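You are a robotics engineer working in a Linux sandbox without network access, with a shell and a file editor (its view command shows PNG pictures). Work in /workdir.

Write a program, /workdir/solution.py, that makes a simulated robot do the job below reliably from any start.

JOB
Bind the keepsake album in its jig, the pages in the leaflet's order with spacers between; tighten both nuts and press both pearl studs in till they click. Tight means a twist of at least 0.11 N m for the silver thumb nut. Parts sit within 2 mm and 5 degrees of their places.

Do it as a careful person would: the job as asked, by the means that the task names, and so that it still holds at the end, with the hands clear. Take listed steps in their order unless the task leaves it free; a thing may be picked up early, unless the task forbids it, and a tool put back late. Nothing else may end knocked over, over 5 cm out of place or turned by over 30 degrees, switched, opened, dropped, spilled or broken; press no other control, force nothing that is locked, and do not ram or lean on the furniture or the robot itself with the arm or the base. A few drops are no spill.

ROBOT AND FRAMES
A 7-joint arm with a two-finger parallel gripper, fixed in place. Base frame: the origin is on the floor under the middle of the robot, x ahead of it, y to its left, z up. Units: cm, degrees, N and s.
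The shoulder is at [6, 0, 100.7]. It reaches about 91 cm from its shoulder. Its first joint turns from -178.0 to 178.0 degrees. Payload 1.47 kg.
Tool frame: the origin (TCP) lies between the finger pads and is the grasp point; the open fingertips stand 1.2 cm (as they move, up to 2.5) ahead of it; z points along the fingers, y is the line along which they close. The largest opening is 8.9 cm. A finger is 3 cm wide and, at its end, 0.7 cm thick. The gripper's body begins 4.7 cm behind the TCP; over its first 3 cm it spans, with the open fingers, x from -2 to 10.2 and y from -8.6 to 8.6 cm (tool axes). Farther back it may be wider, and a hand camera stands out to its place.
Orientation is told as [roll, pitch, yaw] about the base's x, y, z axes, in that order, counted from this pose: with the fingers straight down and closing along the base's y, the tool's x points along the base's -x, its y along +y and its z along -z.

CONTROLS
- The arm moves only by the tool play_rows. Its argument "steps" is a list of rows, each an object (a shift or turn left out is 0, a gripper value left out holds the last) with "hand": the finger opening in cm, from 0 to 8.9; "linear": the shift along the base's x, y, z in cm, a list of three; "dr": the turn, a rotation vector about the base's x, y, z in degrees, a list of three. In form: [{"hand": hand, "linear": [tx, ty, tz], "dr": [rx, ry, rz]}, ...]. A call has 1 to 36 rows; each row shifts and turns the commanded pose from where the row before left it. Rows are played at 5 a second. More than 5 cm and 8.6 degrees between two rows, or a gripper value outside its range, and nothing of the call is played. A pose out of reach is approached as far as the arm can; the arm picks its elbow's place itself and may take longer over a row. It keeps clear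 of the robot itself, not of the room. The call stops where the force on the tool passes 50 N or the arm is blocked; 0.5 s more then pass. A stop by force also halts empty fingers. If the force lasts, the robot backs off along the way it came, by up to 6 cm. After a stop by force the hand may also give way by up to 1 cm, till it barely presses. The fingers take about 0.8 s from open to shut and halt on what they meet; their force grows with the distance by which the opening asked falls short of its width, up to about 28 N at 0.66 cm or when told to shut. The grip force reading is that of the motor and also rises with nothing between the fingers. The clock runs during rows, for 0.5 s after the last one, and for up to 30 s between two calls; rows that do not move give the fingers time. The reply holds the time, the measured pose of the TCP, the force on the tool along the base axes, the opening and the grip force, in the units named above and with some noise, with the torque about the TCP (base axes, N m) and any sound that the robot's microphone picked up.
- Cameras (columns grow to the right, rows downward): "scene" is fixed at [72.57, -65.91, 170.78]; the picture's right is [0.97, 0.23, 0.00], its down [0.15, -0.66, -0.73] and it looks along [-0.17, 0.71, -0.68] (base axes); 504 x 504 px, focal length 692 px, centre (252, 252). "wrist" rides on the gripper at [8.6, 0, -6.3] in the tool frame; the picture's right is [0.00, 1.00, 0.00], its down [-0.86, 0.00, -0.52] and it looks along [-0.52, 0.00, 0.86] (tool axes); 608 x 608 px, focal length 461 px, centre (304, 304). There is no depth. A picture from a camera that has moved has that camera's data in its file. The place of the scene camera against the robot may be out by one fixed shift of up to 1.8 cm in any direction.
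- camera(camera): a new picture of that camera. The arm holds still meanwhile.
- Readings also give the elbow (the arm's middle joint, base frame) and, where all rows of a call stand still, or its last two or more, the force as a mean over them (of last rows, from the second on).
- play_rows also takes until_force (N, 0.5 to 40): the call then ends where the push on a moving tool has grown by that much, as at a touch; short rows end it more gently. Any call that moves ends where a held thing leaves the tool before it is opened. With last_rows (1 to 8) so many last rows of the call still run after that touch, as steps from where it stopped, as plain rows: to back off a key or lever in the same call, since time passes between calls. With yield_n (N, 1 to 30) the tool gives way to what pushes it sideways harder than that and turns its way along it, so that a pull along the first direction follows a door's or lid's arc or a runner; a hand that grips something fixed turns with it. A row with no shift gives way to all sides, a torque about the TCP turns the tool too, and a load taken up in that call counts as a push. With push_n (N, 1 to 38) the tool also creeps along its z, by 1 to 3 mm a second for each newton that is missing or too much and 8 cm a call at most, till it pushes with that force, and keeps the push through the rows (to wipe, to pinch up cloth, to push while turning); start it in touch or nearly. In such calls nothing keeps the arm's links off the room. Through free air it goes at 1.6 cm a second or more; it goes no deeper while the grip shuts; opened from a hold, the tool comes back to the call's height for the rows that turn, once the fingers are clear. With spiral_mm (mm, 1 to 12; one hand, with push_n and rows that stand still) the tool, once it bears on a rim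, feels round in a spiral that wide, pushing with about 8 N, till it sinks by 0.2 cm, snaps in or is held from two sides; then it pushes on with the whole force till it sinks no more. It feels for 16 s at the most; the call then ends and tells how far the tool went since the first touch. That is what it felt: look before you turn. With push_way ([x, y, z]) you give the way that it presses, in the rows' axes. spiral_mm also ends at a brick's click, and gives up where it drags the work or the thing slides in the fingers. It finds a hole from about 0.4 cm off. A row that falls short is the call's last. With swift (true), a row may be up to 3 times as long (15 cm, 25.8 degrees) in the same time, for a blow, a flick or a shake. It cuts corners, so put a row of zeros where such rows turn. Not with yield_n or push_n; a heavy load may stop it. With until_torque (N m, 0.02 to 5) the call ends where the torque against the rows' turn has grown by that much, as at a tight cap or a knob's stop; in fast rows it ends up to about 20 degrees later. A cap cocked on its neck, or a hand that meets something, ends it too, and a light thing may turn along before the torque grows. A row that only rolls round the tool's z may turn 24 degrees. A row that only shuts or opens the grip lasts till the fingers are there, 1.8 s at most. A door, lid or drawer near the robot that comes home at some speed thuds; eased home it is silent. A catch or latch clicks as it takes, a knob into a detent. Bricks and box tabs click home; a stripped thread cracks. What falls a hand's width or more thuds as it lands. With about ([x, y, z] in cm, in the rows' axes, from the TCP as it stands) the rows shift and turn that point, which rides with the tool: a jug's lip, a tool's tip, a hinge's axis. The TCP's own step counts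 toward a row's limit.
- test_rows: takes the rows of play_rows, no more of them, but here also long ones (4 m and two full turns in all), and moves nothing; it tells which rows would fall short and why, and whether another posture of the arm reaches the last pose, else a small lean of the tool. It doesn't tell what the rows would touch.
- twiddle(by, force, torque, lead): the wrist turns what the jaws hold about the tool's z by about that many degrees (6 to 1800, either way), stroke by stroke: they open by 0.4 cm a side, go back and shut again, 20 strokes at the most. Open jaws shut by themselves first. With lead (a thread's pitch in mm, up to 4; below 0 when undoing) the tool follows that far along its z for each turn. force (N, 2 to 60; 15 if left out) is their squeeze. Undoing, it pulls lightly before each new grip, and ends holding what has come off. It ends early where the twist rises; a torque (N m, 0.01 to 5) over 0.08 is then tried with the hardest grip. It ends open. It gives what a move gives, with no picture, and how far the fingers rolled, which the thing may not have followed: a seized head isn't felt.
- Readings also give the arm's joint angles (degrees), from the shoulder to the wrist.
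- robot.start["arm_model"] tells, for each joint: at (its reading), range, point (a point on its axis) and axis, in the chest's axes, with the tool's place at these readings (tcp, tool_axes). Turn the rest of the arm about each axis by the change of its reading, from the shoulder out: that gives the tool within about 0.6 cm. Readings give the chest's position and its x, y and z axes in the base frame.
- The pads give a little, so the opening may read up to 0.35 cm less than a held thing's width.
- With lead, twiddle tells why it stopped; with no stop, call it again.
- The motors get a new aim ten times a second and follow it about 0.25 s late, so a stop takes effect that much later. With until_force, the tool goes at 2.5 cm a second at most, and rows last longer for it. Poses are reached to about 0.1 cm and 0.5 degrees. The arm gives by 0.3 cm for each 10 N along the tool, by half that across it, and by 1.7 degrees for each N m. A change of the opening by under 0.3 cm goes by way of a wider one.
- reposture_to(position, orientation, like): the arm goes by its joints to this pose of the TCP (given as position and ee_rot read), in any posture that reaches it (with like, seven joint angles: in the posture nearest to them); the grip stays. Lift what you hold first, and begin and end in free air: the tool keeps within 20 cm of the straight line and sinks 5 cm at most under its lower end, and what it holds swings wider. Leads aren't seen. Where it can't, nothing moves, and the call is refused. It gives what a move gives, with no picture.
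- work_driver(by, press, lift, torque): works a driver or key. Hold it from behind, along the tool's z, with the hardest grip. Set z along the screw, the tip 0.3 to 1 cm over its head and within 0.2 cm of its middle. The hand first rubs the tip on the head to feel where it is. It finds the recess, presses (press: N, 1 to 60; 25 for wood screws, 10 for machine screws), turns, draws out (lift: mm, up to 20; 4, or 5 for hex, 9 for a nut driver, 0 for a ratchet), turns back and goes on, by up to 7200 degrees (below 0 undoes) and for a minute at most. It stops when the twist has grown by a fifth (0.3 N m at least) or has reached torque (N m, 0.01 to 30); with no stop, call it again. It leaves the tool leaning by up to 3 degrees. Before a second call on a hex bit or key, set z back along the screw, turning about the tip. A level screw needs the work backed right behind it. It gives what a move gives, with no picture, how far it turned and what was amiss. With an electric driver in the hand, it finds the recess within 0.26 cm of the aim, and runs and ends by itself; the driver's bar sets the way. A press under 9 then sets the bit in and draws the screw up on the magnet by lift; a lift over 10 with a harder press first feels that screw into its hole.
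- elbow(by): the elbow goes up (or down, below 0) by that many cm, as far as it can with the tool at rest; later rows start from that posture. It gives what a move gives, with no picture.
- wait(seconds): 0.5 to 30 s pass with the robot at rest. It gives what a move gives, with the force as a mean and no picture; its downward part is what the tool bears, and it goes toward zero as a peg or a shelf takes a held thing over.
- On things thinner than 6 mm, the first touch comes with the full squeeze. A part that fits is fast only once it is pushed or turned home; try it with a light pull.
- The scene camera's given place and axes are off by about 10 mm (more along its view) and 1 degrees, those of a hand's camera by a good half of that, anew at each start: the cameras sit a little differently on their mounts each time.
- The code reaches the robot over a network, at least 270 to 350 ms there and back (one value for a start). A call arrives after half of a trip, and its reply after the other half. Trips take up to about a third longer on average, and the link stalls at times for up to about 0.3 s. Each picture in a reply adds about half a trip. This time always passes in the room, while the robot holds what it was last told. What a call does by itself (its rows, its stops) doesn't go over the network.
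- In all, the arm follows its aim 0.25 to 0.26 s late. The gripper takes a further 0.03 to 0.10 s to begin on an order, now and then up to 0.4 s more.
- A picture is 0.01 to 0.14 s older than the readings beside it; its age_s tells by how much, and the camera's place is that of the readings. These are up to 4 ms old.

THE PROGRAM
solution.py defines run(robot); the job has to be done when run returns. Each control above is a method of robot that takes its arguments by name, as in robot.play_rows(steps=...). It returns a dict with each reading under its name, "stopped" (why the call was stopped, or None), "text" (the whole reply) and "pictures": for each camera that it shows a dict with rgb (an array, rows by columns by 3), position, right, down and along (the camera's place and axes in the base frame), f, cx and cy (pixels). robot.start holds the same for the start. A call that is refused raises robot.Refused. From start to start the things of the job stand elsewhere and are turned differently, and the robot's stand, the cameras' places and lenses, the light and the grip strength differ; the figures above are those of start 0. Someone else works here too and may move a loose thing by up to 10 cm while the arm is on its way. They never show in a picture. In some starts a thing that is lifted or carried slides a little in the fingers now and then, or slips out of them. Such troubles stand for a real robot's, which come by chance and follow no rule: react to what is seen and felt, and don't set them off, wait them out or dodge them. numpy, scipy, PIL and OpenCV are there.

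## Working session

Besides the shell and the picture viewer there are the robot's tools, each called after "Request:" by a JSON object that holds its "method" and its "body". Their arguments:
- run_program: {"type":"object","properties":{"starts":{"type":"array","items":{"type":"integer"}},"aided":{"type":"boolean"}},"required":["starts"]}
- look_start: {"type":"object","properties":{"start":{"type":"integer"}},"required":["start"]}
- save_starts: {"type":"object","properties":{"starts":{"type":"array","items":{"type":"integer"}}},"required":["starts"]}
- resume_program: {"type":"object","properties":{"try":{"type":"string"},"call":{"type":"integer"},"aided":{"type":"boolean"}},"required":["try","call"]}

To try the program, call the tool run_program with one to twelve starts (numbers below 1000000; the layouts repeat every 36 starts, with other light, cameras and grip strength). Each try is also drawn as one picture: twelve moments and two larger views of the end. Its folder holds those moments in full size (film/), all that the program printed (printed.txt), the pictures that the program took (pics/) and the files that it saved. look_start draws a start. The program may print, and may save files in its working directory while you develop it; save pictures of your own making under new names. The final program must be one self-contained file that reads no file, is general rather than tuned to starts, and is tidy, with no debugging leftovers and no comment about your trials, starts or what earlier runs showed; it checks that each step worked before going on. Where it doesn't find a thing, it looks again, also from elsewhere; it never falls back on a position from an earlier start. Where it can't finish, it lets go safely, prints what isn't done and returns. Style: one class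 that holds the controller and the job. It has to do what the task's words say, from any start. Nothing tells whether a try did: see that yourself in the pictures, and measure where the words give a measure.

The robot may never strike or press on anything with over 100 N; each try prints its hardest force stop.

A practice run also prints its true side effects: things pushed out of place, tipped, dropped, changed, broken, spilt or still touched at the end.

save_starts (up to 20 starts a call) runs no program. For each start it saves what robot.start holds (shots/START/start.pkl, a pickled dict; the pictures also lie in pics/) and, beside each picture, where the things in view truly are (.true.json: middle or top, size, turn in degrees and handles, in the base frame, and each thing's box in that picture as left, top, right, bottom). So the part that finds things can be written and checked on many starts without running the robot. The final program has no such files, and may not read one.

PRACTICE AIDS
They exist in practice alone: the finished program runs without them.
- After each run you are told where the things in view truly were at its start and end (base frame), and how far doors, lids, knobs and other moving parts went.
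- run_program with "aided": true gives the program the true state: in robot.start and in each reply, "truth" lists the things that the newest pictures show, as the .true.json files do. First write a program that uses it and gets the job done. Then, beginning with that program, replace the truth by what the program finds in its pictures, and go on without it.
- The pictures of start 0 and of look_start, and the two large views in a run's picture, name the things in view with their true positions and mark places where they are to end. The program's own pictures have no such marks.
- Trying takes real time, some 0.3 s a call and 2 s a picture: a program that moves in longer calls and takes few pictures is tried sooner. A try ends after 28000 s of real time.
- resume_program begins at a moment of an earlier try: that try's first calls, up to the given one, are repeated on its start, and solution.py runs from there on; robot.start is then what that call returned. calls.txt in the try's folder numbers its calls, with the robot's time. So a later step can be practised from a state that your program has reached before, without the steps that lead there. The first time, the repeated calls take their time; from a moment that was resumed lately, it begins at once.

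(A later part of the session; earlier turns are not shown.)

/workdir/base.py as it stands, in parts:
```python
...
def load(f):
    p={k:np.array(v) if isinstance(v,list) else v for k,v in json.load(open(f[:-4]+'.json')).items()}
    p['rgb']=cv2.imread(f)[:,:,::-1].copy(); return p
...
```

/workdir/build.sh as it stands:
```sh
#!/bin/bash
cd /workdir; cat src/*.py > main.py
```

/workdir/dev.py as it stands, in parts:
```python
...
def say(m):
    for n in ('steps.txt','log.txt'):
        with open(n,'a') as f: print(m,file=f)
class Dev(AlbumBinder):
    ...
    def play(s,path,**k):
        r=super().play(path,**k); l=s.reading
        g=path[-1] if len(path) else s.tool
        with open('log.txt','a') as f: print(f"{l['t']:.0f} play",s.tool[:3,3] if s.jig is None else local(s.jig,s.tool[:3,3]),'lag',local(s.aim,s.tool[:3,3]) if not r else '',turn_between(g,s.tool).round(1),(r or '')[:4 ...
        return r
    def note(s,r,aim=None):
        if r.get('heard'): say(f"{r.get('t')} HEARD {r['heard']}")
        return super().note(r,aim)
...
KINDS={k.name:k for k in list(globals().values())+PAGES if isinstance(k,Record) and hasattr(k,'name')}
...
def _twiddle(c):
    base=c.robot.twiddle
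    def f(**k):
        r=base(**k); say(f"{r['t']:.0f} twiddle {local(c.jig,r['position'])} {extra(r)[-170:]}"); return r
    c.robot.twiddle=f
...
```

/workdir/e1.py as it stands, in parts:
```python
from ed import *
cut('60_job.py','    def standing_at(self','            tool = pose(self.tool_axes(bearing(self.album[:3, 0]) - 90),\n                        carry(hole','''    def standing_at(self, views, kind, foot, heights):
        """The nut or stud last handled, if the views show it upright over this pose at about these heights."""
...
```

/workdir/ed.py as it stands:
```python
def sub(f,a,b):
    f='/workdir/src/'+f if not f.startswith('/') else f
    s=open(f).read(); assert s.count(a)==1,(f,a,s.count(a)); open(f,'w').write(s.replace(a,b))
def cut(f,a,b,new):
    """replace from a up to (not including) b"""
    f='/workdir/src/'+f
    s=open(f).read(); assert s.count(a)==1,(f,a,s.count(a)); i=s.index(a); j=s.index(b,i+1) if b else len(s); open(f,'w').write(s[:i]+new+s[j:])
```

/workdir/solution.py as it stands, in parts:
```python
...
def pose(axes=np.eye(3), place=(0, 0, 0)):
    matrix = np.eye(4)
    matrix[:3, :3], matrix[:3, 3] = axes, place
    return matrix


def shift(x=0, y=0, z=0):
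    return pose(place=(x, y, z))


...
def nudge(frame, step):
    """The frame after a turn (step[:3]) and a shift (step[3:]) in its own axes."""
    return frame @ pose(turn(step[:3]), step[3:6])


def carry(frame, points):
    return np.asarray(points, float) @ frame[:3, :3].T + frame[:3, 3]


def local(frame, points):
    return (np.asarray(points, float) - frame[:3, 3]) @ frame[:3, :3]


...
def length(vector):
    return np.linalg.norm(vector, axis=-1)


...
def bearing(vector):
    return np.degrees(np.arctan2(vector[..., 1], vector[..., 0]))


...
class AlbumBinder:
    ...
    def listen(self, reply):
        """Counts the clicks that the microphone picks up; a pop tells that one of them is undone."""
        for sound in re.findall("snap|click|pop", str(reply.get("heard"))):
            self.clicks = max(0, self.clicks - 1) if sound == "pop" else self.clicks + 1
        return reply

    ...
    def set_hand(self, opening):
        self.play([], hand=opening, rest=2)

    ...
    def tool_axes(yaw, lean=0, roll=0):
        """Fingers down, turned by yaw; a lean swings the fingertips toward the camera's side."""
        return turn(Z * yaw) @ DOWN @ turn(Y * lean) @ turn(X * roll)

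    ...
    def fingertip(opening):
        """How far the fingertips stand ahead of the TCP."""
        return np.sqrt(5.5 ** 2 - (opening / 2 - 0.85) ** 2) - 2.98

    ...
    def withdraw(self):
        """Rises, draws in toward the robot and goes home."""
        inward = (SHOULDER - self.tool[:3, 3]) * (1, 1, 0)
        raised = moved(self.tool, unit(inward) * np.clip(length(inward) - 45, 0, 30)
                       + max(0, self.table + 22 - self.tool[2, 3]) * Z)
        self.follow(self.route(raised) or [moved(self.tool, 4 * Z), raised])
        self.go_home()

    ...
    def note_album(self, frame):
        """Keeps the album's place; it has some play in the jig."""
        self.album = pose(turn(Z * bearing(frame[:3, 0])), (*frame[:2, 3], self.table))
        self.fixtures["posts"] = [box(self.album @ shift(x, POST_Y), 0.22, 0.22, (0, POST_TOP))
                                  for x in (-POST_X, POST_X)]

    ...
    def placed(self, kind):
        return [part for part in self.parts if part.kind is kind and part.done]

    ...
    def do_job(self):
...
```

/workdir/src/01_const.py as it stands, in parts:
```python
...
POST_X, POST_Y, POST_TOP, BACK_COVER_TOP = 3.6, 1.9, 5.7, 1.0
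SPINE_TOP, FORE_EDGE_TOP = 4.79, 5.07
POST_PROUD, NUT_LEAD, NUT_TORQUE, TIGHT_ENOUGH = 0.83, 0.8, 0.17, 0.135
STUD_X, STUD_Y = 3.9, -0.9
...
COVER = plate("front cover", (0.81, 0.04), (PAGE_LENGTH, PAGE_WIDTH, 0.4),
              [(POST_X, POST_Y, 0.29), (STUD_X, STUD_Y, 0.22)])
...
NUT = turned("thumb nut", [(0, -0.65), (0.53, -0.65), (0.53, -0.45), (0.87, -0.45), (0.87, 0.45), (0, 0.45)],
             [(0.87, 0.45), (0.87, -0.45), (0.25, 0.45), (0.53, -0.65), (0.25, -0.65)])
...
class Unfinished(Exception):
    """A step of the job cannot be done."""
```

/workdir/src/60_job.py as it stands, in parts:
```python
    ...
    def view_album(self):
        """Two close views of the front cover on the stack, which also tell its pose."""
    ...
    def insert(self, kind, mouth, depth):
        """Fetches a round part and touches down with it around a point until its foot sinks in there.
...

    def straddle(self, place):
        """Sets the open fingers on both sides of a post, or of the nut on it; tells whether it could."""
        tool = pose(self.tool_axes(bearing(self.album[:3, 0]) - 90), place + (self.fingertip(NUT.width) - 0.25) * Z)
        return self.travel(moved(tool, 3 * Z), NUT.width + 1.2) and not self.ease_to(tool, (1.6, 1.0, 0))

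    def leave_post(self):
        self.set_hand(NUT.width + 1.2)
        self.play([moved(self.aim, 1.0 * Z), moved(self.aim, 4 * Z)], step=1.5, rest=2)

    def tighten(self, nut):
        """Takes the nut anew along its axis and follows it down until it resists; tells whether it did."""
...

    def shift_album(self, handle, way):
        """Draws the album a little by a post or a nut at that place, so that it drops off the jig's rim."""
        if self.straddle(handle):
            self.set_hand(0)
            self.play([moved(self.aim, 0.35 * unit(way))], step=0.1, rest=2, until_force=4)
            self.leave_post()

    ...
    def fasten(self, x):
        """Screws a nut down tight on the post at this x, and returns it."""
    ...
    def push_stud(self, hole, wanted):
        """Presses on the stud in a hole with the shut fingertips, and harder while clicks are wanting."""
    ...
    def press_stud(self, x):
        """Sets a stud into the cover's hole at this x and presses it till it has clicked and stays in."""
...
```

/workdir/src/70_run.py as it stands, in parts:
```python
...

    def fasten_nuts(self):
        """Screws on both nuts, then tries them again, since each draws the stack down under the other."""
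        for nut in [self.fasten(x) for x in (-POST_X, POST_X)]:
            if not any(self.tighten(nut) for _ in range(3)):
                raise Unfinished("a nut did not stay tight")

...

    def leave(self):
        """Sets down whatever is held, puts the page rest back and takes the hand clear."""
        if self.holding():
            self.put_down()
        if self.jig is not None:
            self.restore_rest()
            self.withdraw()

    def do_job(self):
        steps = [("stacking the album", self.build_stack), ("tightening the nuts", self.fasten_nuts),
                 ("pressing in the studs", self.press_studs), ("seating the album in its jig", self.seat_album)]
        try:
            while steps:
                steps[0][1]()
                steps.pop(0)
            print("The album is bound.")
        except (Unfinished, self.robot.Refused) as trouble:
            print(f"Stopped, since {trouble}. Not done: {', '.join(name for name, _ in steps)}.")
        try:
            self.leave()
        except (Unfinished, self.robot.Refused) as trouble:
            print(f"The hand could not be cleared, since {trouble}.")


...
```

```bash
cd /workdir; cp fallback2.py solution.py; cat drop5.py
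```

```text
import sys; sys.path.insert(0,'/workdir')
from dev import *
import dev
class Dropper(Dev):
    def follow(s,path,opening=None):
        part=s.held
        if (part and path and len(path)>3 and length(local(s.jig,(path[-1]@part.grip)[:3,3])[:2])<5 and s.step not in s.falls and s.rng.random()<(0.3 if part.kind.flat else 0.5)):
            k=s.rng.integers(1,len(path)+1); s.play(path[:k],rest=0)
            s.falls[s.step]=part.kind.name
            say(f"{s.reading['t']:.0f} DROP {part.kind.name} {k}/{len(path)} {desc(s.tool@part.grip,s.jig)}")
            s.set_hand(part.kind.width+0.8); s.set_hand(max(0,part.kind.width-1.5)); return False
        return super().follow(path,opening)
    @property
    def step(s): return sum(p.done for p in s.parts)
def run(robot):
    c=Dropper(robot); c.falls={}; c.rng=np.random.default_rng(int(robot.start['pictures']['wrist']['rgb'].sum())%100000); dev._twiddle(c)
    c.do_job(); print('t',c.reading['t'],c.step,c.falls)
```

```bash
cd /workdir; python - <<'E'
from ed import *
sub('60_job.py','''    def straddle(self, place):
        """Sets the open fingers on both sides of a post, or of the nut on it; tells whether it could."""
        tool = pose(self.tool_axes(bearing(self.album[:3, 0]) - 90), place + (self.fingertip(NUT.width) - 0.25) * Z)
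''','''    def straddle(self, place, skew=0):
        """Sets the open fingers on both sides of a post, or of the nut on it; tells whether it could."""
        axes = self.tool_axes(bearing(self.album[:3, 0]) - 90 + skew)
        tool = pose(axes, place + (self.fingertip(NUT.width) - 0.25) * Z)
''')
sub('60_job.py','''    def shift_album(self, handle, way):''','''    def nip_up(self, x):
        """Twists the nut at this x in a stroke short enough to miss the stud; tells whether it resisted."""
        place = carry(self.placed(COVER)[0].frame, (x, POST_Y + 0.1, 0.65))
        if not self.straddle(place, SHORT_STROKE / 2 + 6 * np.sign(x)):
            return False
        stroke = [nudge(self.aim, (0, 0, roll, 0, 0, 0)) for roll in np.linspace(0, SHORT_STROKE, 18)]
        reason = self.play(stroke, hand=0, until_torque=TIGHT_ENOUGH)
        self.leave_post()
        return "torque" in (reason or "")

    def shift_album(self, handle, way):''')
sub('01_const.py','''POST_PROUD, NUT_LEAD, NUT_TORQUE, TIGHT_ENOUGH = 0.83, 0.8, 0.17, 0.135''','''POST_PROUD, NUT_LEAD, NUT_TORQUE, TIGHT_ENOUGH, SHORT_STROKE = 0.83, 0.8, 0.17, 0.135, 44''')
sub('70_run.py','''    def leave(self):''','''    def secure(self):
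        """Nips up both nuts, which the work on the studs can ease, and presses back a stud that has popped."""
        self.view_album()
        for x in (-POST_X, POST_X):
            if not any(self.nip_up(x) for _ in range(5)):
                raise Unfinished("a nut did not stay tight")
        for x in (-STUD_X, STUD_X):
            if self.clicks < 2:
                self.push_stud(self.view_album()[1] @ shift(x, STUD_Y), 2)
        if self.clicks < 2:
            raise Unfinished("a stud did not stay in")

    def leave(self):''')
sub('70_run.py','''("pressing in the studs", self.press_studs), ("seating''','''("pressing in the studs", self.press_studs), ("securing the nuts and studs", self.secure),
                 ("seating''')
E
./build.sh; cat > exp4.py <<'E'
import sys; sys.path.insert(0,'/workdir')
from dev import *
import dev
def nuts(robot):
    return [(t['name'][:3],t['centre'],t['yaw']) for t in robot.camera(camera='wrist')['truth'] if t['name'][:3] in('sil','pea','bac')]
def run(robot):
    d=pickle.load(open('/workdir/runs/055_start253/v121.pkl','rb'))
    r=robot.wait(seconds=0.5); c=Dev(Record(start=r)); c.robot=robot
    c.mount,c.jig,c.tint,c.fixtures=d['mount'],d['jig'],d['tint'],d['fixtures']; c.table=c.jig[2,3]; c.album=c.jig
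    c.parts=[Record(kind=KINDS[n],frame=F,done=dn,doubt=0,grip=None,fumbles=0) for n,F,dn in d['parts']]
    c.note_album(c.placed(COVER)[0].frame); c.clicks=2
    base=robot.play_rows
    def f(**k):
        r=base(**k)
        if 'until_torque' in k: print(r['stopped'],r['wrist_torque'],r['ft_force'],r['ee_rot'],r['opening'],r.get('heard'),nuts(robot))
        return r
    robot.play_rows=f
    c.secure(); c.secure()
    c.withdraw()
E
cp exp4.py solution.py; python -c "import exp4"
```

```text
(no output)
```

Request:
{"method": "resume_program", "body": {"try": "055_start253", "call": 609, "aided": true}}

```text
start 253: the program ran to its end; ended at 1710 s after 43 calls; force stops 0; side effects: none; picture: runs/057_start253/film.png
truly, at the start (base frame, cm): spacer strip middle [35.2, 29.8, 75.8], turned -42.0 degrees; pink page middle [74.7, 1.4, 75.9], turned -45.0 degrees; spacer strip middle [37.9, 32.7, 75.8], turned -42.0 degrees; yellow page middle [70.8, 16.7, 75.9], turned -45.0 degrees; spacer strip middle [40.6, 35.7, 75.8], turned -42.0 degrees; green page middle [69.0, -4.5, 75.9], turned -45.0 degrees; spacer strip middle [43.3, 38.6, 75.8], turned -42.0 degrees; blue page middle [65.1, 10.9, 75.9], turned -45.0 degrees; spacer strip middle [46.0, 41.5, 75.8], turned -42.0 degrees; purple page middle [59.3, 5.1, 75.9], turned -45.0 degrees; spacer strip middle [48.7, 44.5, 75.8], turned -42.0 degrees; front cover middle [86.8, 6.4, 75.6], turned 76.0 degrees; silver thumb nut middle [45.6, 24.6, 74.5], turned -88.0 degrees; pearl stud middle [51.1, 17.5, 74.8], turned 71.0 degrees; silver thumb nut middle [57.2, 16.0, 74.5], turned -13.0 degrees; pearl stud middle [53.1, 57.2, 74.8], turned -2.0 degrees
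truly, at the end (base frame, cm): pink page middle [56.0, 28.8, 75.7], turned -45.0 degrees; yellow page middle [56.0, 28.8, 76.3], turned -45.0 degrees; green page middle [56.0, 28.8, 76.9], turned -45.0 degrees; spacer strip middle [57.3, 30.1, 77.0], turned -45.0 degrees; blue page middle [56.0, 28.8, 77.6], turned -45.0 degrees; spacer strip middle [57.3, 30.1, 77.6], turned -45.0 degrees; purple page middle [56.0, 28.8, 78.2], turned -45.0 degrees; front cover middle [55.9, 28.8, 78.7], turned -45.0 degrees; silver thumb nut middle [54.7, 32.6, 79.4], turned 142.0 degrees; pearl stud middle [52.6, 31.0, 79.4], turned 41.0 degrees; silver thumb nut middle [59.8, 27.5, 79.4], turned 173.0 degrees; pearl stud middle [58.1, 25.4, 79.4], turned -91.0 degrees; back cover middle [55.9, 28.7, 77.2], turned -45.0 degrees; spacer rest middle [39.7, 39.2, 74.8], turned -42.0 degrees; album leaflet middle [72.1, 40.7, 87.3], turned -45.0 degrees
stopped in row 4: the torque grew by the amount asked; the commanded pose is now the measured one [0.05, 0.01, -0.04] [-1.1, 0.2, -1.0] [-0.2, -0.2, -121.3] 1.8 None [('sil', [54.7, 32.6, 79.4], 142.0), ('pea', [52.6, 31.0, 79.4], 41.0), ('sil', [59.8, 27.5, 79.4], -173.0), ('pea', [58.1, 25.4, 79.4], -90.0)]
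stopped in row 9: the torque grew by the amount asked; the commanded pose is now the measured one [-0.01, -0.01, -0.01] [0.6, 0.9, 0.9] [0.0, -0.1, -123.4] 1.73 None [('sil', [54.7, 32.6, 79.4], 141.0), ('pea', [52.5, 31.0, 79.4], 40.0), ('sil', [59.7, 27.5, 79.4], 172.0), ('pea', [57.9, 25.4, 79.4], -91.0)]
stopped in row 4: the torque grew by the amount asked; the commanded pose is now the measured one [-0.01, -0.02, 0.02] [-0.2, 0.7, -0.9] [-0.2, 0.0, -120.3] 1.75 None [('sil', [54.7, 32.6, 79.4], 142.0), ('pea', [52.5, 31.0, 79.4], 41.0), ('sil', [59.8, 27.5, 79.4], 172.0), ('pea', [58.0, 25.4, 79.4], -91.0)]
stopped in row 7: the torque grew by the amount asked; the commanded pose is now the measured one [0.02, 0.0, 0.0] [0.1, -0.1, 0.1] [0.0, 0.2, -116.6] 1.72 None [('sil', [54.7, 32.6, 79.4], 142.0), ('pea', [52.6, 30.9, 79.4], 41.0), ('sil', [59.8, 27.5, 79.4], 173.0), ('pea', [58.1, 25.4, 79.4], -91.0)]
```

```bash
cd /workdir; cp fallback2.py solution.py; cut -c1-160 runs/057*/log.txt | sed -n 1,28p
```

```text
1626 play [ 7.69 -3.31 12.34] lag [-0.2   0.02  0.06] [ 0.2 -0.3  0.2]  F [-0.5, 0.1, 0.0] o 8.92 [ 23  19  -8 116  50  40 -99]
1629 play [-0.83 -8.11 12.5 ] lag [-0.12 -0.05 -0.09] [ 0.2 -0.1 -0.1]  F [-0.8, 1.0, 0.7] o 8.92 [ 27   5  -4 135  54  31 -97]
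1629 v2 view_album: [-0.06  0.22  4.9 ] yaw -1.0 tilt [-3.5  0.2]
1633 play [-3.65  2.36 10.74] lag [ 0.05 -0.01 -0.04] [-0.  -0.2  0. ]  F [0.6, 0.6, 0.0] o 2.86 [ 47  31 -15  97   9  54 -32]
1636 play [-3.69  2.29  9.23] lag [ 0.04 -0.08  0.03] [-0.1 -0.   0. ]  F [-0.6, 0.2, 0.6] o 2.86 [ 46  32 -14  97  10  52 -32]
1638 play [-3.56  2.28  8.69] lag [-0.01 -0.03  0.04] [-0.1 -0.3  0.1]  F [0.2, -0.2, 0.3] o 2.86 [ 46  32 -14  98  10  51 -32]
1640 play [-3.66  2.35  7.69] lag [ 0.03 -0.05  0.05] [-0.2 -0.1  0.1]  F [0.2, 0.3, -0.1] o 2.86 [ 46  34 -14  97  10  51 -32]
1642 play [-3.62  2.32  7.69] lag  [ 0.1 -0.  42.7] stopped in row 4: the torque grew by the F [-1.1, 0.2, -1.0] o 1.8 [ 46  34 -14  97  10  51 -31]
1644 play [-3.65  2.34  7.7 ] lag [ 0.03 -0.02 -0.01] [0. 0. 0.]  F [-0.5, 1.2, -0.6] o 2.89 [ 46  34 -14  97  10  51 -31]
1646 play [-3.72  2.32 11.74] lag [ 0.02 -0.1  -0.05] [ 0.  -0.   0.1]  F [-0.1, -0.4, -0.3] o 2.89 [ 46  30 -14  96   9  56 -30]
1649 play [ 3.45  2.29 10.69] lag [ 0.14 -0.06 -0.01] [-0.1  0.   0.2]  F [0.9, -0.5, 0.0] o 2.89 [ 37  34 -12  91   8  56 -50]
1652 play [3.55 2.18 9.16] lag [ 0.14 -0.09  0.11] [-0.1  0.   0.4]  F [0.2, 0.1, 0.3] o 2.89 [ 37  35 -12  92   8  54 -50]
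1654 play [3.67 2.1  8.76] lag [ 0.01 -0.04  0.03] [-0.1  0.   0.2]  F [0.1, 0.1, -0.5] o 2.89 [ 37  35 -12  93   9  53 -50]
1656 play [3.6  2.25 7.63] lag [0.04 0.01 0.08] [-0.1  0.   0.5]  F [-0.1, 0.9, -0.3] o 2.89 [ 37  36 -12  93   9  52 -50]
1659 play [3.54 2.25 7.65] lag  [-0.2  0.1 28.7] stopped in row 9: the torque grew by the F [0.6, 0.9, 0.9] o 1.73 [ 39  37 -14  92  10  52 -36]
1662 play [3.55 2.24 7.65] lag [-0.01  0.01  0.  ] [0. 0. 0.]  F [-0.1, 0.8, 0.3] o 2.97 [ 39  37 -14  92  10  52 -36]
1663 play [ 3.44  2.29 11.68] lag [ 0.06 -0.09 -0.03] [0. 0. 0.]  F [-0.2, -0.5, 0.0] o 2.97 [ 39  33 -14  91   9  57 -35]
1667 play [ 7.6  -3.18 12.47] lag [ 0.01 -0.01 -0.02] [-0.  -0.1 -0.1]  F [0.1, 1.0, -1.4] o 8.88 [ 14  19   1 117  46  38 -96]
1670 play [-0.87 -7.92 12.31] lag [-0.06 -0.01  0.11] [-0.  -0.1 -0.1]  F [0.4, -0.3, 0.0] o 8.88 [ 17   6   6 135  52  30 -96]
1670 v4 view_album: [-0.05  0.22  4.94] yaw -1.0 tilt [-3.6  0.2]
1675 play [-3.6   2.39 10.73] lag [0.07 0.03 0.01] [-0.1 -0.3 -0.2]  F [-0.6, -1.0, 0.1] o 2.9 [ 38  30  -4  97   2  53 -28]
1678 play [-3.57  2.22  9.31] lag [-0.04  0.05  0.05] [-0.2 -0.2 -0.3]  F [-0.3, -1.4, -0.6] o 2.9 [ 38  31  -4  97   3  52 -28]
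1680 play [-3.62  2.29  8.75] lag [-0.06  0.03  0.04] [-0.1 -0.  -0.2]  F [0.3, -0.3, -0.3] o 2.9 [ 37  32  -4  98   3  51 -28]
1682 play [-3.69  2.27  7.71] lag [-0.08 -0.06  0.07] [-0.   0.1 -0. ]  F [0.8, 0.4, -0.1] o 2.9 [ 39  32  -6  98   4  50 -29]
1684 play [-3.67  2.28  7.72] lag  [ 0.   0.  43.5] stopped in row 4: the torque grew by the F [-0.2, 0.7, -0.9] o 1.75 [ 39  32  -6  98   4  50 -28]
1686 play [-3.67  2.28  7.72] lag [0. 0. 0.] [0. 0. 0.]  F [-0.4, 0.0, 0.3] o 2.87 [ 39  32  -6  98   4  50 -28]
1688 play [-3.76  2.35 11.77] lag [ 0.09 -0.06 -0.05] [-0.1 -0.1 -0. ]  F [0.2, -0.7, -0.3] o 2.87 [ 39  29  -6  96   4  55 -28]
1691 play [ 3.68  2.3  10.81] lag [ 0.06  0.13 -0.09] [-0.1  0.1  0. ]  F [0.6, -0.3, -0.8] o 2.87 [ 31  33  -4  91   3  56 -47]
```

```bash
cd /workdir; python - <<'E'
from ed import *
cut('60_job.py','''    def nip_up(self, x):''','''    def shift_album(self, handle, way):''','''    def twist(self):
        """The steady torque on the resting hand against tightening, as a mean of several readings."""
        return np.mean([self.note(self.robot.wait(seconds=0.5), self.aim)["wrist_torque"][2] for _ in range(5)])

    def nip_up(self, x, wanted):
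        """Turns the nut at this x in a stroke short enough to miss a stud; tells whether it bore the wanted twist."""
        place = carry(self.placed(COVER)[0].frame, (x, POST_Y, 0.65))
        if not self.straddle(place, SHORT_STROKE / 2 + STUD_SKEW * np.sign(x)):
            return False
        wanted += self.twist()
        self.set_hand(0)
        for _ in range(18):
            stopped = self.play([nudge(self.aim, (0, 0, SHORT_STROKE / 18, 0, 0, 0))])
            tight = self.reading["wrist_torque"][2] > wanted - 0.04 and self.twist() > wanted
            if tight or stopped:
                break
        self.leave_post()
        return tight

''')
sub('01_const.py','''POST_PROUD, NUT_LEAD, NUT_TORQUE, TIGHT_ENOUGH, SHORT_STROKE = 0.83, 0.8, 0.17, 0.135, 44
STUD_X, STUD_Y = 3.9, -0.9''','''POST_PROUD, NUT_LEAD, NUT_TORQUE, TIGHT_ENOUGH = 0.83, 0.8, 0.17, 0.135
SHORT_STROKE, STEADY_TWISTS = 45, (0.15, 0.145, 0.135, 0.125, 0.12, 0.115)
STUD_X, STUD_Y, STUD_SKEW = 3.9, -0.9, 6''')
cut('70_run.py','''    def fasten_nuts(self):''','''    def leave(self):''','''    def prove_nuts(self):
        """Makes each nut bear a steady twist, as far over the least that counts as tight as the grip allows."""
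        self.view_album()
        for x in (-POST_X, POST_X):
            if not any(self.nip_up(x, wanted) for wanted in STEADY_TWISTS):
                raise Unfinished("a nut did not bear the twist that counts as tight")

    def fasten_nuts(self):
        """Screws on both nuts, then tries them again, since each draws the stack down under the other."""
        for nut in [self.fasten(x) for x in (-POST_X, POST_X)]:
            if not any(self.tighten(nut) for _ in range(3)):
                raise Unfinished("a nut did not stay tight")
        self.prove_nuts()

    def press_studs(self):
        self.clicks = 0
        for x in (-STUD_X, STUD_X):
            self.press_stud(x)

    def secure(self):
        """Proves the nuts again, since work on the studs can ease them, and presses back a stud that has popped."""
        self.prove_nuts()
        for x in (-STUD_X, STUD_X):
            if self.clicks < 2:
                self.push_stud(self.view_album()[1] @ shift(x, STUD_Y), 2)
        if self.clicks < 2:
            raise Unfinished("a stud did not stay in")

''')
E
./build.sh; cat >> dev.py <<'E'
def _nip(c):
    base=c.nip_up; tw=c.twist; pl=c.play; rec=[]
    def yaws(): return {(t['name'][:3],int(np.sign(local(c.jig,t['centre'])[0]))):t['yaw'] for t in c.listen(c.robot.camera(camera='wrist')).get('truth',[]) if t['name'][:3] in('sil',)}
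    def t():
        r=tw(); rec.append(f'[{r*100:.0f}]'); return r
    def p(*a,**k):
        r=pl(*a,**k)
        if rec: rec.append(f"{c.reading['wrist_torque'][2]*100:.0f}"+('!' if r else '')+(f"F{length(c.reading['ft_force']):.0f}" if length(c.reading['ft_force'])>5 else ''))
        return r
    def f(x,w):
        rec.clear(); r=base(x,w); say(f"{c.reading['t']:.0f} NIP {x} {w} {r} {' '.join(rec[:-2])} {[v for k,v in sorted(yaws().items())]}"); rec.clear(); return r
    c.nip_up,c.twist,c.play=f,t,p
E
python - <<'E'
s=open('/workdir/exp4.py').read()
a=s.index('    base=robot.play_rows'); b=s.index('    c.secure()')
open('/workdir/exp4.py','w').write(s[:a]+'    dev._nip(c)\n'+s[b:])
E
cp exp4.py solution.py; python -c "import exp4"
```

```text
(no output)
```

Request:
{"method": "resume_program", "body": {"try": "055_start253", "call": 609, "aided": true}}

```text
start 253: the program ran to its end; ended at 1990 s after 251 calls; force stops 0; side effects: none; picture: runs/058_start253/film.png
truly, at the start (base frame, cm): spacer strip middle [35.2, 29.8, 75.8], turned -42.0 degrees; pink page middle [74.7, 1.4, 75.9], turned -45.0 degrees; spacer strip middle [37.9, 32.7, 75.8], turned -42.0 degrees; yellow page middle [70.8, 16.7, 75.9], turned -45.0 degrees; spacer strip middle [40.6, 35.7, 75.8], turned -42.0 degrees; green page middle [69.0, -4.5, 75.9], turned -45.0 degrees; spacer strip middle [43.3, 38.6, 75.8], turned -42.0 degrees; blue page middle [65.1, 10.9, 75.9], turned -45.0 degrees; spacer strip middle [46.0, 41.5, 75.8], turned -42.0 degrees; purple page middle [59.3, 5.1, 75.9], turned -45.0 degrees; spacer strip middle [48.7, 44.5, 75.8], turned -42.0 degrees; front cover middle [86.8, 6.4, 75.6], turned 76.0 degrees; silver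 thumb nut middle [45.6, 24.6, 74.5], turned -88.0 degrees; pearl stud middle [51.1, 17.5, 74.8], turned 71.0 degrees; silver thumb nut middle [57.2, 16.0, 74.5], turned -13.0 degrees; pearl stud middle [53.1, 57.2, 74.8], turned -2.0 degrees
truly, at the end (base frame, cm): pink page middle [55.9, 28.8, 75.7], turned -45.0 degrees; yellow page middle [55.9, 28.8, 76.3], turned -45.0 degrees; green page middle [55.9, 28.8, 76.9], turned -45.0 degrees; spacer strip middle [57.2, 30.0, 77.0], turned -45.0 degrees; blue page middle [55.9, 28.7, 77.6], turned -45.0 degrees; spacer strip middle [57.2, 30.0, 77.6], turned -45.0 degrees; purple page middle [55.9, 28.7, 78.2], turned -45.0 degrees; front cover middle [55.9, 28.8, 78.7], turned -45.0 degrees; silver thumb nut middle [54.7, 32.6, 79.4], turned 131.0 degrees; pearl stud middle [52.6, 30.9, 79.4], turned 41.0 degrees; silver thumb nut middle [59.8, 27.5, 79.4], turned 172.0 degrees; pearl stud middle [58.0, 25.4, 79.4], turned -91.0 degrees; back cover middle [55.9, 28.7, 77.2], turned -45.0 degrees; spacer rest middle [39.7, 39.2, 74.8], turned -42.0 degrees; album leaflet middle [72.1, 40.7, 87.3], turned -45.0 degrees
```

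```bash
cd /workdir; cp fallback2.py solution.py; grep -E "NIP|HEARD|view_album" runs/058*/log.txt
```

```text
1629 v2 view_album: [-0.07  0.2   4.94] yaw -0.9 tilt [-3.4  0.2]
1742 NIP -3.6 0.15 False [-2] 2 13 [6] 15 [8] 17 [6] 12 [5] 6 4 10 [6] 4 3 0 2 8 10 [8] 14 [6] 14 [7] 11 [7] 11 [6] 8 [134.0, -174.0]
1847 NIP -3.6 0.145 True [-2] 6 16 [8] 17 [8] 8 12 [7] 14 [10] 17 [12] 17 [10] 10 [9] 8 7 2 -3 -2 1 3 18 [12] 21 [19] [131.0, -173.0]
1885 NIP 3.6 0.15 True [-1] 4 6 1 6 3 4 18 [16] [131.0, 172.0]
1892 v4 view_album: [-0.08  0.23  4.97] yaw -0.1 tilt [-3.4 -0. ]
1933 NIP -3.6 0.15 True [0] -5 7 17 [14] 16 [19] [131.0, 172.0]
1984 NIP 3.6 0.15 True [-1] 0 -1 0 8 12 [10] 17 [14] 19 [17] [131.0, 172.0]
```

```bash
cd /workdir; cmp solution.py fallback2.py && echo same; awk 'length>120' main.py | head; python -m pyflakes main.py 2>/dev/null | head
```

```text
same
```

```bash
cd /workdir; cat > nip.py <<'E'
import sys; sys.path.insert(0,'/workdir')
from dev import *
import dev
from drop5 import Dropper
class Rounds(Dropper):
    def follow(s,path,opening=None):
        if s.held and (s.held.kind.flat or s.falls or not s.clumsy): return Dev.follow(s,path,opening)
        return super().follow(path,opening)
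def run(robot):
    c=Rounds(robot); c.falls={}; c.rng=np.random.default_rng(int(robot.start['pictures']['wrist']['rgb'].sum())%100000); c.clumsy=c.rng.random()<0.5
    dev._twiddle(c); dev._nip(c); c.do_job(); print('t',c.reading['t'],c.falls)
E
cp nip.py solution.py; python -c "import nip"
```

```text
(no output)
```

Request:
{"method": "run_program", "body": {"starts": [252,271,272,273,274,275,276,277], "aided": true}}

```text
start 252: the program ran to its end; ended at 2042 s after 1007 calls; force stops 0; side effects: none; picture: runs/059_start252/film.png
truly, at the start (base frame, cm): spacer strip middle [33.7, 38.4, 75.8], turned -45.0 degrees; pink page middle [77.6, 9.1, 75.9], turned -46.0 degrees; spacer strip middle [36.6, 41.2, 75.8], turned -45.0 degrees; yellow page middle [74.1, 24.6, 75.9], turned -46.0 degrees; spacer strip middle [39.4, 44.0, 75.8], turned -45.0 degrees; green page middle [71.6, 3.5, 75.9], turned -46.0 degrees; spacer strip middle [42.3, 46.8, 75.8], turned -45.0 degrees; blue page middle [68.2, 19.0, 75.9], turned -46.0 degrees; spacer strip middle [45.1, 49.6, 75.8], turned -45.0 degrees; purple page middle [62.3, 13.3, 75.9], turned -46.0 degrees; spacer strip middle [48.0, 52.5, 75.8], turned -45.0 degrees; front cover middle [88.8, 16.9, 75.3], turned -71.0 degrees; silver thumb nut middle [30.5, 48.7, 75.3], turned 90.0 degrees; pearl stud middle [53.1, 20.7, 74.8], turned -13.0 degrees; silver thumb nut middle [34.7, 54.0, 75.3], turned 35.0 degrees; pearl stud middle [51.2, 61.0, 74.8], turned 92.0 degrees
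truly, at the end (base frame, cm): pink page middle [55.8, 35.8, 75.7], turned -45.0 degrees; yellow page middle [55.8, 35.8, 76.3], turned -46.0 degrees; green page middle [55.8, 35.8, 77.0], turned -46.0 degrees; blue page middle [55.8, 35.8, 77.6], turned -45.0 degrees; purple page middle [55.8, 35.8, 78.2], turned -46.0 degrees; front cover middle [55.9, 35.9, 78.7], turned -46.0 degrees; silver thumb nut middle [54.7, 39.7, 79.4], turned -76.0 degrees; pearl stud middle [53.1, 20.7, 74.8], turned -13.0 degrees; silver thumb nut middle [59.7, 34.6, 79.4], turned 33.0 degrees; pearl stud middle [51.2, 61.0, 74.8], turned 92.0 degrees; back cover middle [55.8, 35.8, 77.2], turned -46.0 degrees; spacer rest middle [38.7, 47.6, 74.8], turned -45.0 degrees
Stopped, since a nut did not bear the twist that counts as tight. Not done: tightening the nuts, pressing in the studs, securing the nuts and studs, seating the album in its jig.
t 2042.3 {}

start 271: the program ran to its end; ended at 4033 s after 2480 calls; force stops 0; side effects: none; picture: runs/059_start271/film.png
truly, at the start (base frame, cm): spacer strip middle [34.3, 23.4, 75.8], turned -45.0 degrees; pink page middle [75.5, -5.2, 75.9], turned -49.0 degrees; spacer strip middle [37.1, 26.2, 75.8], turned -45.0 degrees; yellow page middle [72.6, 10.4, 75.9], turned -49.0 degrees; spacer strip middle [39.9, 29.1, 75.8], turned -45.0 degrees; green page middle [69.3, -10.6, 75.9], turned -49.0 degrees; spacer strip middle [42.8, 31.9, 75.8], turned -45.0 degrees; blue page middle [66.5, 5.0, 75.9], turned -49.0 degrees; spacer strip middle [45.6, 34.7, 75.8], turned -45.0 degrees; purple page middle [60.3, -0.4, 75.9], turned -49.0 degrees; spacer strip middle [48.4, 37.6, 75.8], turned -45.0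 degrees; front cover middle [89.8, -2.9, 75.2], turned -44.0 degrees; silver thumb nut middle [36.2, 45.2, 74.5], turned 113.0 degrees; pearl stud middle [45.1, 18.8, 74.8], turned -137.0 degrees; silver thumb nut middle [48.1, 11.8, 74.5], turned 80.0 degrees; pearl stud middle [49.3, 47.5, 74.8], turned 136.0 degrees
truly, at the end (base frame, cm): spacer strip middle [57.2, 22.9, 75.2], turned -46.0 degrees; pink page middle [55.9, 21.6, 75.7], turned -46.0 degrees; yellow page middle [55.9, 21.6, 76.3], turned -46.0 degrees; green page middle [55.8, 21.6, 76.9], turned -46.0 degrees; spacer strip middle [57.2, 22.9, 77.0], turned -45.0 degrees; blue page middle [55.8, 21.6, 77.6], turned -46.0 degrees; spacer strip middle [57.2, 22.9, 77.6], turned -45.0 degrees; purple page middle [55.8, 21.6, 78.2], turned -45.0 degrees; front cover middle [56.0, 21.7, 78.7], turned -46.0 degrees; silver thumb nut middle [59.8, 20.4, 79.4], turned -95.0 degrees; pearl stud middle [52.6, 23.9, 79.4], turned -168.0 degrees; silver thumb nut middle [54.7, 25.5, 79.4], turned -154.0 degrees; pearl stud middle [58.1, 18.3, 79.4], turned 45.0 degrees; spacer rest middle [39.2, 32.7, 74.8], turned -45.0 degrees; back cover middle [55.9, 21.6, 77.2], turned -45.0 degrees; album leaflet middle [72.1, 33.7, 87.3], turned -45.0 degrees
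The album is bound.
t 4032.6 {}

start 272: the program ran to its end; ended at 2002 s after 972 calls; force stops 0; side effects: none; picture: runs/059_start272/film.png
truly, at the start (base frame, cm): spacer strip middle [37.1, 25.5, 75.8], turned -45.0 degrees; pink page middle [78.6, -2.1, 75.9], turned -50.0 degrees; spacer strip middle [39.9, 28.3, 75.8], turned -45.0 degrees; yellow page middle [76.1, 13.6, 75.9], turned -50.0 degrees; spacer strip middle [42.7, 31.2, 75.8], turned -45.0 degrees; green page middle [72.3, -7.3, 75.9], turned -50.0 degrees; spacer strip middle [45.6, 34.0, 75.8], turned -45.0 degrees; blue page middle [68.8, 10.7, 75.7], turned -52.0 degrees; spacer strip middle [48.4, 36.8, 75.8], turned -45.0 degrees; purple page middle [63.6, 3.1, 75.9], turned -50.0 degrees; spacer strip middle [51.2, 39.6, 75.8], turned -45.0 degrees; front cover middle [86.1, 5.0, 75.0], turned -136.0 degrees; silver thumb nut middle [57.9, 13.0, 74.5], turned -111.0 degrees; pearl stud middle [27.0, 34.2, 74.8], turned -33.0 degrees; silver thumb nut middle [24.4, 36.3, 74.5], turned 171.0 degrees; pearl stud middle [54.5, 15.4, 74.8], turned 139.0 degrees
truly, at the end (base frame, cm): spacer strip middle [60.7, 26.5, 75.2], turned -45.0 degrees; pink page middle [59.4, 25.2, 75.7], turned -45.0 degrees; spacer strip middle [60.7, 26.5, 75.8], turned -45.0 degrees; yellow page middle [59.4, 25.2, 76.3], turned -45.0 degrees; spacer strip middle [60.6, 26.5, 76.4], turned -45.0 degrees; green page middle [59.4, 25.2, 76.9], turned -45.0 degrees; blue page middle [59.4, 25.2, 77.6], turned -45.0 degrees; spacer strip middle [60.7, 26.5, 77.6], turned -45.0 degrees; purple page middle [59.3, 25.2, 78.2], turned -46.0 degrees; front cover middle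 [59.4, 25.3, 78.7], turned -46.0 degrees; silver thumb nut middle [63.2, 24.0, 79.4], turned -179.0 degrees; pearl stud middle [27.0, 34.2, 74.8], turned -34.0 degrees; silver thumb nut middle [58.2, 29.1, 79.4], turned -20.0 degrees; pearl stud middle [54.5, 15.4, 74.8], turned 139.0 degrees; spacer rest middle [42.0, 34.8, 74.8], turned -45.0 degrees; back cover middle [59.4, 25.2, 77.2], turned -46.0 degrees
Stopped, since a nut did not bear the twist that counts as tight. Not done: tightening the nuts, pressing in the studs, securing the nuts and studs, seating the album in its jig.
t 2002.2 {}

start 273: the program ran to its end; ended at 1880 s after 904 calls; force stops 0; side effects: none; picture: runs/059_start273/film.png
truly, at the start (base frame, cm): spacer strip middle [34.3, 37.6, 75.8], turned -45.0 degrees; pink page middle [75.3, 8.4, 75.9], turned -50.0 degrees; spacer strip middle [37.1, 40.4, 75.8], turned -45.0 degrees; yellow page middle [72.9, 24.1, 75.9], turned -50.0 degrees; spacer strip middle [39.9, 43.2, 75.8], turned -45.0 degrees; green page middle [69.0, 3.1, 75.9], turned -50.0 degrees; spacer strip middle [42.8, 46.0, 75.8], turned -45.0 degrees; blue page middle [66.6, 18.8, 75.9], turned -50.0 degrees; spacer strip middle [45.6, 48.9, 75.8], turned -45.0 degrees; purple page middle [60.3, 13.6, 75.9], turned -50.0 degrees; spacer strip middle [48.4, 51.7, 75.8], turned -45.0 degrees; front cover middle [81.6, 13.6, 75.8], turned -50.0 degrees; silver thumb nut middle [24.0, 47.4, 74.5], turned -32.0 degrees; pearl stud middle [52.7, 29.2, 74.8], turned 58.0 degrees; silver thumb nut middle [24.7, 42.6, 74.5], turned -138.0 degrees; pearl stud middle [49.3, 24.3, 74.8], turned 65.0 degrees
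truly, at the end (base frame, cm): pink page middle [55.8, 35.8, 75.7], turned -45.0 degrees; yellow page middle [55.8, 35.8, 76.3], turned -46.0 degrees; green page middle [55.8, 35.8, 76.9], turned -45.0 degrees; blue page middle [55.8, 35.8, 77.6], turned -45.0 degrees; purple page middle [55.9, 35.8, 78.2], turned -45.0 degrees; front cover middle [55.9, 35.9, 78.7], turned -46.0 degrees; silver thumb nut middle [59.7, 34.6, 79.4], turned -166.0 degrees; pearl stud middle [52.7, 29.2, 74.8], turned 58.0 degrees; pearl stud middle [49.3, 24.3, 74.8], turned 65.0 degrees; back cover middle [55.8, 35.8, 77.2], turned -46.0 degrees; spacer rest middle [39.2, 46.8, 74.8], turned -45.0 degrees; page rest middle [71.0, 13.6, 74.8], turned -50.0 degrees
Stopped, since a nut did not bear the twist that counts as tight. Not done: tightening the nuts, pressing in the studs, securing the nuts and studs, seating the album in its jig.
t 1879.4 {}

start 274: the program ran to its end; ended at 1908 s after 955 calls; force stops 0; side effects: none; picture: runs/059_start274/film.png
truly, at the start (base frame, cm): spacer strip middle [30.3, 33.2, 75.8], turned -47.0 degrees; pink page middle [69.9, 5.9, 75.9], turned -44.0 degrees; spacer strip middle [33.2, 35.9, 75.8], turned -47.0 degrees; yellow page middle [65.8, 21.3, 75.9], turned -44.0 degrees; spacer strip middle [36.2, 38.6, 75.8], turned -47.0 degrees; green page middle [64.2, 0.0, 75.9], turned -44.0 degrees; spacer strip middle [39.1, 41.3, 75.8], turned -47.0 degrees; blue page middle [60.1, 15.4, 75.9], turned -44.0 degrees; spacer strip middle [42.0, 44.1, 75.8], turned -47.0 degrees; purple page middle [51.2, 9.6, 75.7], turned 145.0 degrees; spacer strip middle [44.9, 46.8, 75.8], turned -47.0 degrees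; front cover middle [78.9, 7.3, 75.6], turned 135.0 degrees; silver thumb nut middle [43.7, 18.9, 74.5], turned 172.0 degrees; pearl stud middle [62.1, 30.0, 74.8], turned -119.0 degrees; silver thumb nut middle [22.9, 46.8, 74.5], turned -72.0 degrees; pearl stud middle [45.0, 30.3, 74.8], turned -66.0 degrees
truly, at the end (base frame, cm): pink page middle [52.3, 32.3, 75.7], turned -45.0 degrees; yellow page middle [52.3, 32.3, 76.3], turned -45.0 degrees; green page middle [52.3, 32.3, 76.9], turned -45.0 degrees; blue page middle [52.3, 32.3, 77.6], turned -45.0 degrees; purple page middle [52.3, 32.3, 78.2], turned -45.0 degrees; front cover middle [52.4, 32.4, 78.7], turned -45.0 degrees; silver thumb nut middle [51.1, 36.2, 79.4], turned -32.0 degrees; pearl stud middle [62.1, 30.0, 74.8], turned -119.0 degrees; silver thumb nut middle [56.2, 31.1, 79.4], turned 147.0 degrees; pearl stud middle [45.0, 30.3, 74.8], turned -66.0 degrees; back cover middle [52.3, 32.3, 77.2], turned -45.0 degrees; spacer rest middle [35.5, 42.3, 74.8], turned -47.0 degrees; page rest middle [65.0, 10.7, 74.8], turned -44.0 degrees; album leaflet middle [70.3, 42.0, 87.3], turned -44.0 degrees
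Stopped, since a nut did not bear the twist that counts as tight. Not done: tightening the nuts, pressing in the studs, securing the nuts and studs, seating the album in its jig.
t 1908.1 {}

start 275: the program ran to its end; ended at 1755 s after 808 calls; force stops 0; side effects: none; picture: runs/059_start275/film.png
truly, at the start (base frame, cm): spacer strip middle [37.8, 34.0, 75.8], turned -45.0 degrees; pink page middle [77.6, 6.5, 75.9], turned -52.0 degrees; spacer strip middle [40.7, 36.8, 75.8], turned -45.0 degrees; yellow page middle [75.6, 22.2, 75.9], turned -52.0 degrees; spacer strip middle [43.5, 39.7, 75.8], turned -45.0 degrees; green page middle [71.1, 1.4, 75.9], turned -52.0 degrees; spacer strip middle [46.3, 42.5, 75.8], turned -45.0 degrees; blue page middle [69.1, 17.1, 75.9], turned -52.0 degrees; spacer strip middle [49.1, 45.3, 75.8], turned -45.0 degrees; purple page middle [62.7, 12.1, 75.9], turned -52.0 degrees; spacer strip middle [52.0, 48.2, 75.8], turned -45.0 degrees; front cover middle [88.2, 15.3, 75.1], turned 178.0 degrees; silver thumb nut middle [39.2, 56.2, 74.5], turned 147.0 degrees; pearl stud middle [47.1, 27.7, 74.8], turned 18.0 degrees; silver thumb nut middle [33.2, 49.6, 74.5], turned -38.0 degrees; pearl stud middle [50.8, 23.4, 74.8], turned 81.0 degrees
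truly, at the end (base frame, cm): pink page middle [59.4, 32.3, 75.7], turned -45.0 degrees; yellow page middle [59.4, 32.3, 76.3], turned -45.0 degrees; green page middle [59.4, 32.3, 76.9], turned -45.0 degrees; blue page middle [59.4, 32.3, 77.6], turned -45.0 degrees; purple page middle [59.4, 32.4, 78.2], turned -45.0 degrees; front cover middle [59.4, 32.4, 78.7], turned -45.0 degrees; silver thumb nut middle [63.3, 31.1, 79.4], turned 15.0 degrees; pearl stud middle [47.1, 27.7, 74.8], turned 18.0 degrees; silver thumb nut middle [58.2, 36.2, 79.4], turned -172.0 degrees; pearl stud middle [50.8, 23.4, 74.8], turned 81.0 degrees; back cover middle [59.4, 32.3, 77.2], turned -45.0 degrees; spacer rest middle [42.7, 43.3, 74.8], turned -45.0 degrees
Stopped, since a nut did not bear the twist that counts as tight. Not done: tightening the nuts, pressing in the studs, securing the nuts and studs, seating the album in its jig.
t 1754.4 {}

start 276: the program ran to its end; ended at 1883 s after 925 calls; force stops 0; side effects: none; picture: runs/059_start276/film.png
truly, at the start (base frame, cm): spacer strip middle [34.7, 37.0, 75.8], turned -36.0 degrees; pink page middle [73.5, 10.7, 75.9], turned -44.0 degrees; spacer strip middle [37.1, 40.2, 75.8], turned -36.0 degrees; yellow page middle [73.2, 23.8, 75.9], turned 147.0 degrees; spacer strip middle [39.4, 43.5, 75.8], turned -36.0 degrees; green page middle [67.8, 4.8, 75.9], turned -44.0 degrees; spacer strip middle [41.8, 46.7, 75.8], turned -36.0 degrees; blue page middle [63.7, 20.1, 75.9], turned -44.0 degrees; spacer strip middle [44.1, 50.0, 75.8], turned -36.0 degrees; purple page middle [56.4, 13.4, 75.9], turned 160.0 degrees; spacer strip middle [46.5, 53.2, 75.8], turned -36.0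 degrees; front cover middle [85.5, 20.0, 75.1], turned -126.0 degrees; silver thumb nut middle [47.3, 29.2, 74.5], turned 177.0 degrees; pearl stud middle [46.9, 36.9, 74.8], turned -142.0 degrees; silver thumb nut middle [42.0, 30.5, 74.5], turned -162.0 degrees; pearl stud middle [58.3, 43.2, 74.8], turned 76.0 degrees
truly, at the end (base frame, cm): pink page middle [55.9, 35.8, 75.7], turned -46.0 degrees; yellow page middle [55.9, 35.7, 76.3], turned -46.0 degrees; green page middle [55.9, 35.8, 77.0], turned -46.0 degrees; blue page middle [55.8, 35.8, 77.6], turned -46.0 degrees; purple page middle [55.8, 35.8, 78.2], turned -46.0 degrees; front cover middle [55.8, 35.8, 78.7], turned -46.0 degrees; silver thumb nut middle [59.8, 34.5, 79.5], turned 114.0 degrees; pearl stud middle [46.9, 36.9, 74.8], turned -142.0 degrees; silver thumb nut middle [54.7, 39.7, 79.5], turned 93.0 degrees; pearl stud middle [58.3, 43.2, 74.8], turned 76.0 degrees; back cover middle [55.9, 35.8, 77.2], turned -46.0 degrees; spacer rest middle [38.1, 46.9, 74.8], turned -36.0 degrees; page rest middle [68.6, 15.4, 74.8], turned -44.0 degrees
Stopped, since a nut did not bear the twist that counts as tight. Not done: tightening the nuts, pressing in the studs, securing the nuts and studs, seating the album in its jig.
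t 1882.7 {}

start 277: the program ran to its end; ended at 1946 s after 889 calls; force stops 0; side effects: none; picture: runs/059_start277/film.png
truly, at the start (base frame, cm): spacer strip middle [34.0, 23.9, 75.8], turned -46.0 degrees; pink page middle [75.2, -2.8, 75.9], turned -37.0 degrees; spacer strip middle [36.8, 26.7, 75.8], turned -46.0 degrees; yellow page middle [69.3, 11.9, 75.9], turned -37.0 degrees; spacer strip middle [39.7, 29.5, 75.8], turned -46.0 degrees; green page middle [70.2, -9.4, 75.9], turned -37.0 degrees; spacer strip middle [42.6, 32.2, 75.8], turned -46.0 degrees; blue page middle [64.3, 5.4, 75.9], turned -37.0 degrees; spacer strip middle [45.5, 35.0, 75.8], turned -46.0 degrees; purple page middle [59.4, -1.1, 75.9], turned -37.0 degrees; spacer strip middle [48.4, 37.8, 75.8], turned -46.0 degrees; front cover middle [87.2, 4.0, 75.3], turned -101.0 degrees; silver thumb nut middle [45.1, 9.1, 74.5], turned -7.0 degrees; pearl stud middle [41.3, 16.1, 74.8], turned -73.0 degrees; silver thumb nut middle [21.3, 29.5, 74.5], turned 125.0 degrees; pearl stud middle [52.0, 11.4, 74.8], turned -103.0 degrees
truly, at the end (base frame, cm): pink page middle [55.8, 21.7, 75.7], turned -45.0 degrees; spacer strip middle [57.2, 23.0, 75.8], turned -45.0 degrees; yellow page middle [55.9, 21.7, 76.3], turned -45.0 degrees; spacer strip middle [57.2, 23.0, 76.4], turned -45.0 degrees; green page middle [55.8, 21.7, 76.9], turned -45.0 degrees; spacer strip middle [57.2, 23.0, 77.0], turned -45.0 degrees; blue page middle [55.8, 21.7, 77.6], turned -45.0 degrees; purple page middle [55.8, 21.7, 78.2], turned -45.0 degrees; spacer strip middle [57.2, 23.1, 78.2], turned -44.0 degrees; front cover middle [55.9, 21.8, 78.7], turned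 -45.0 degrees; silver thumb nut middle [59.7, 20.5, 79.4], turned -167.0 degrees; pearl stud middle [41.3, 16.1, 74.8], turned -73.0 degrees; silver thumb nut middle [54.7, 25.6, 79.4], turned -17.0 degrees; pearl stud middle [52.0, 11.4, 74.8], turned -103.0 degrees; spacer rest middle [39.0, 33.1, 74.8], turned -46.0 degrees; back cover middle [55.9, 21.7, 77.2], turned -45.0 degrees
Stopped, since a nut did not bear the twist that counts as tight. Not done: tightening the nuts, pressing in the studs, securing the nuts and studs, seating the album in its jig.
t 1945.8 {12: 'thumb nut'}
```

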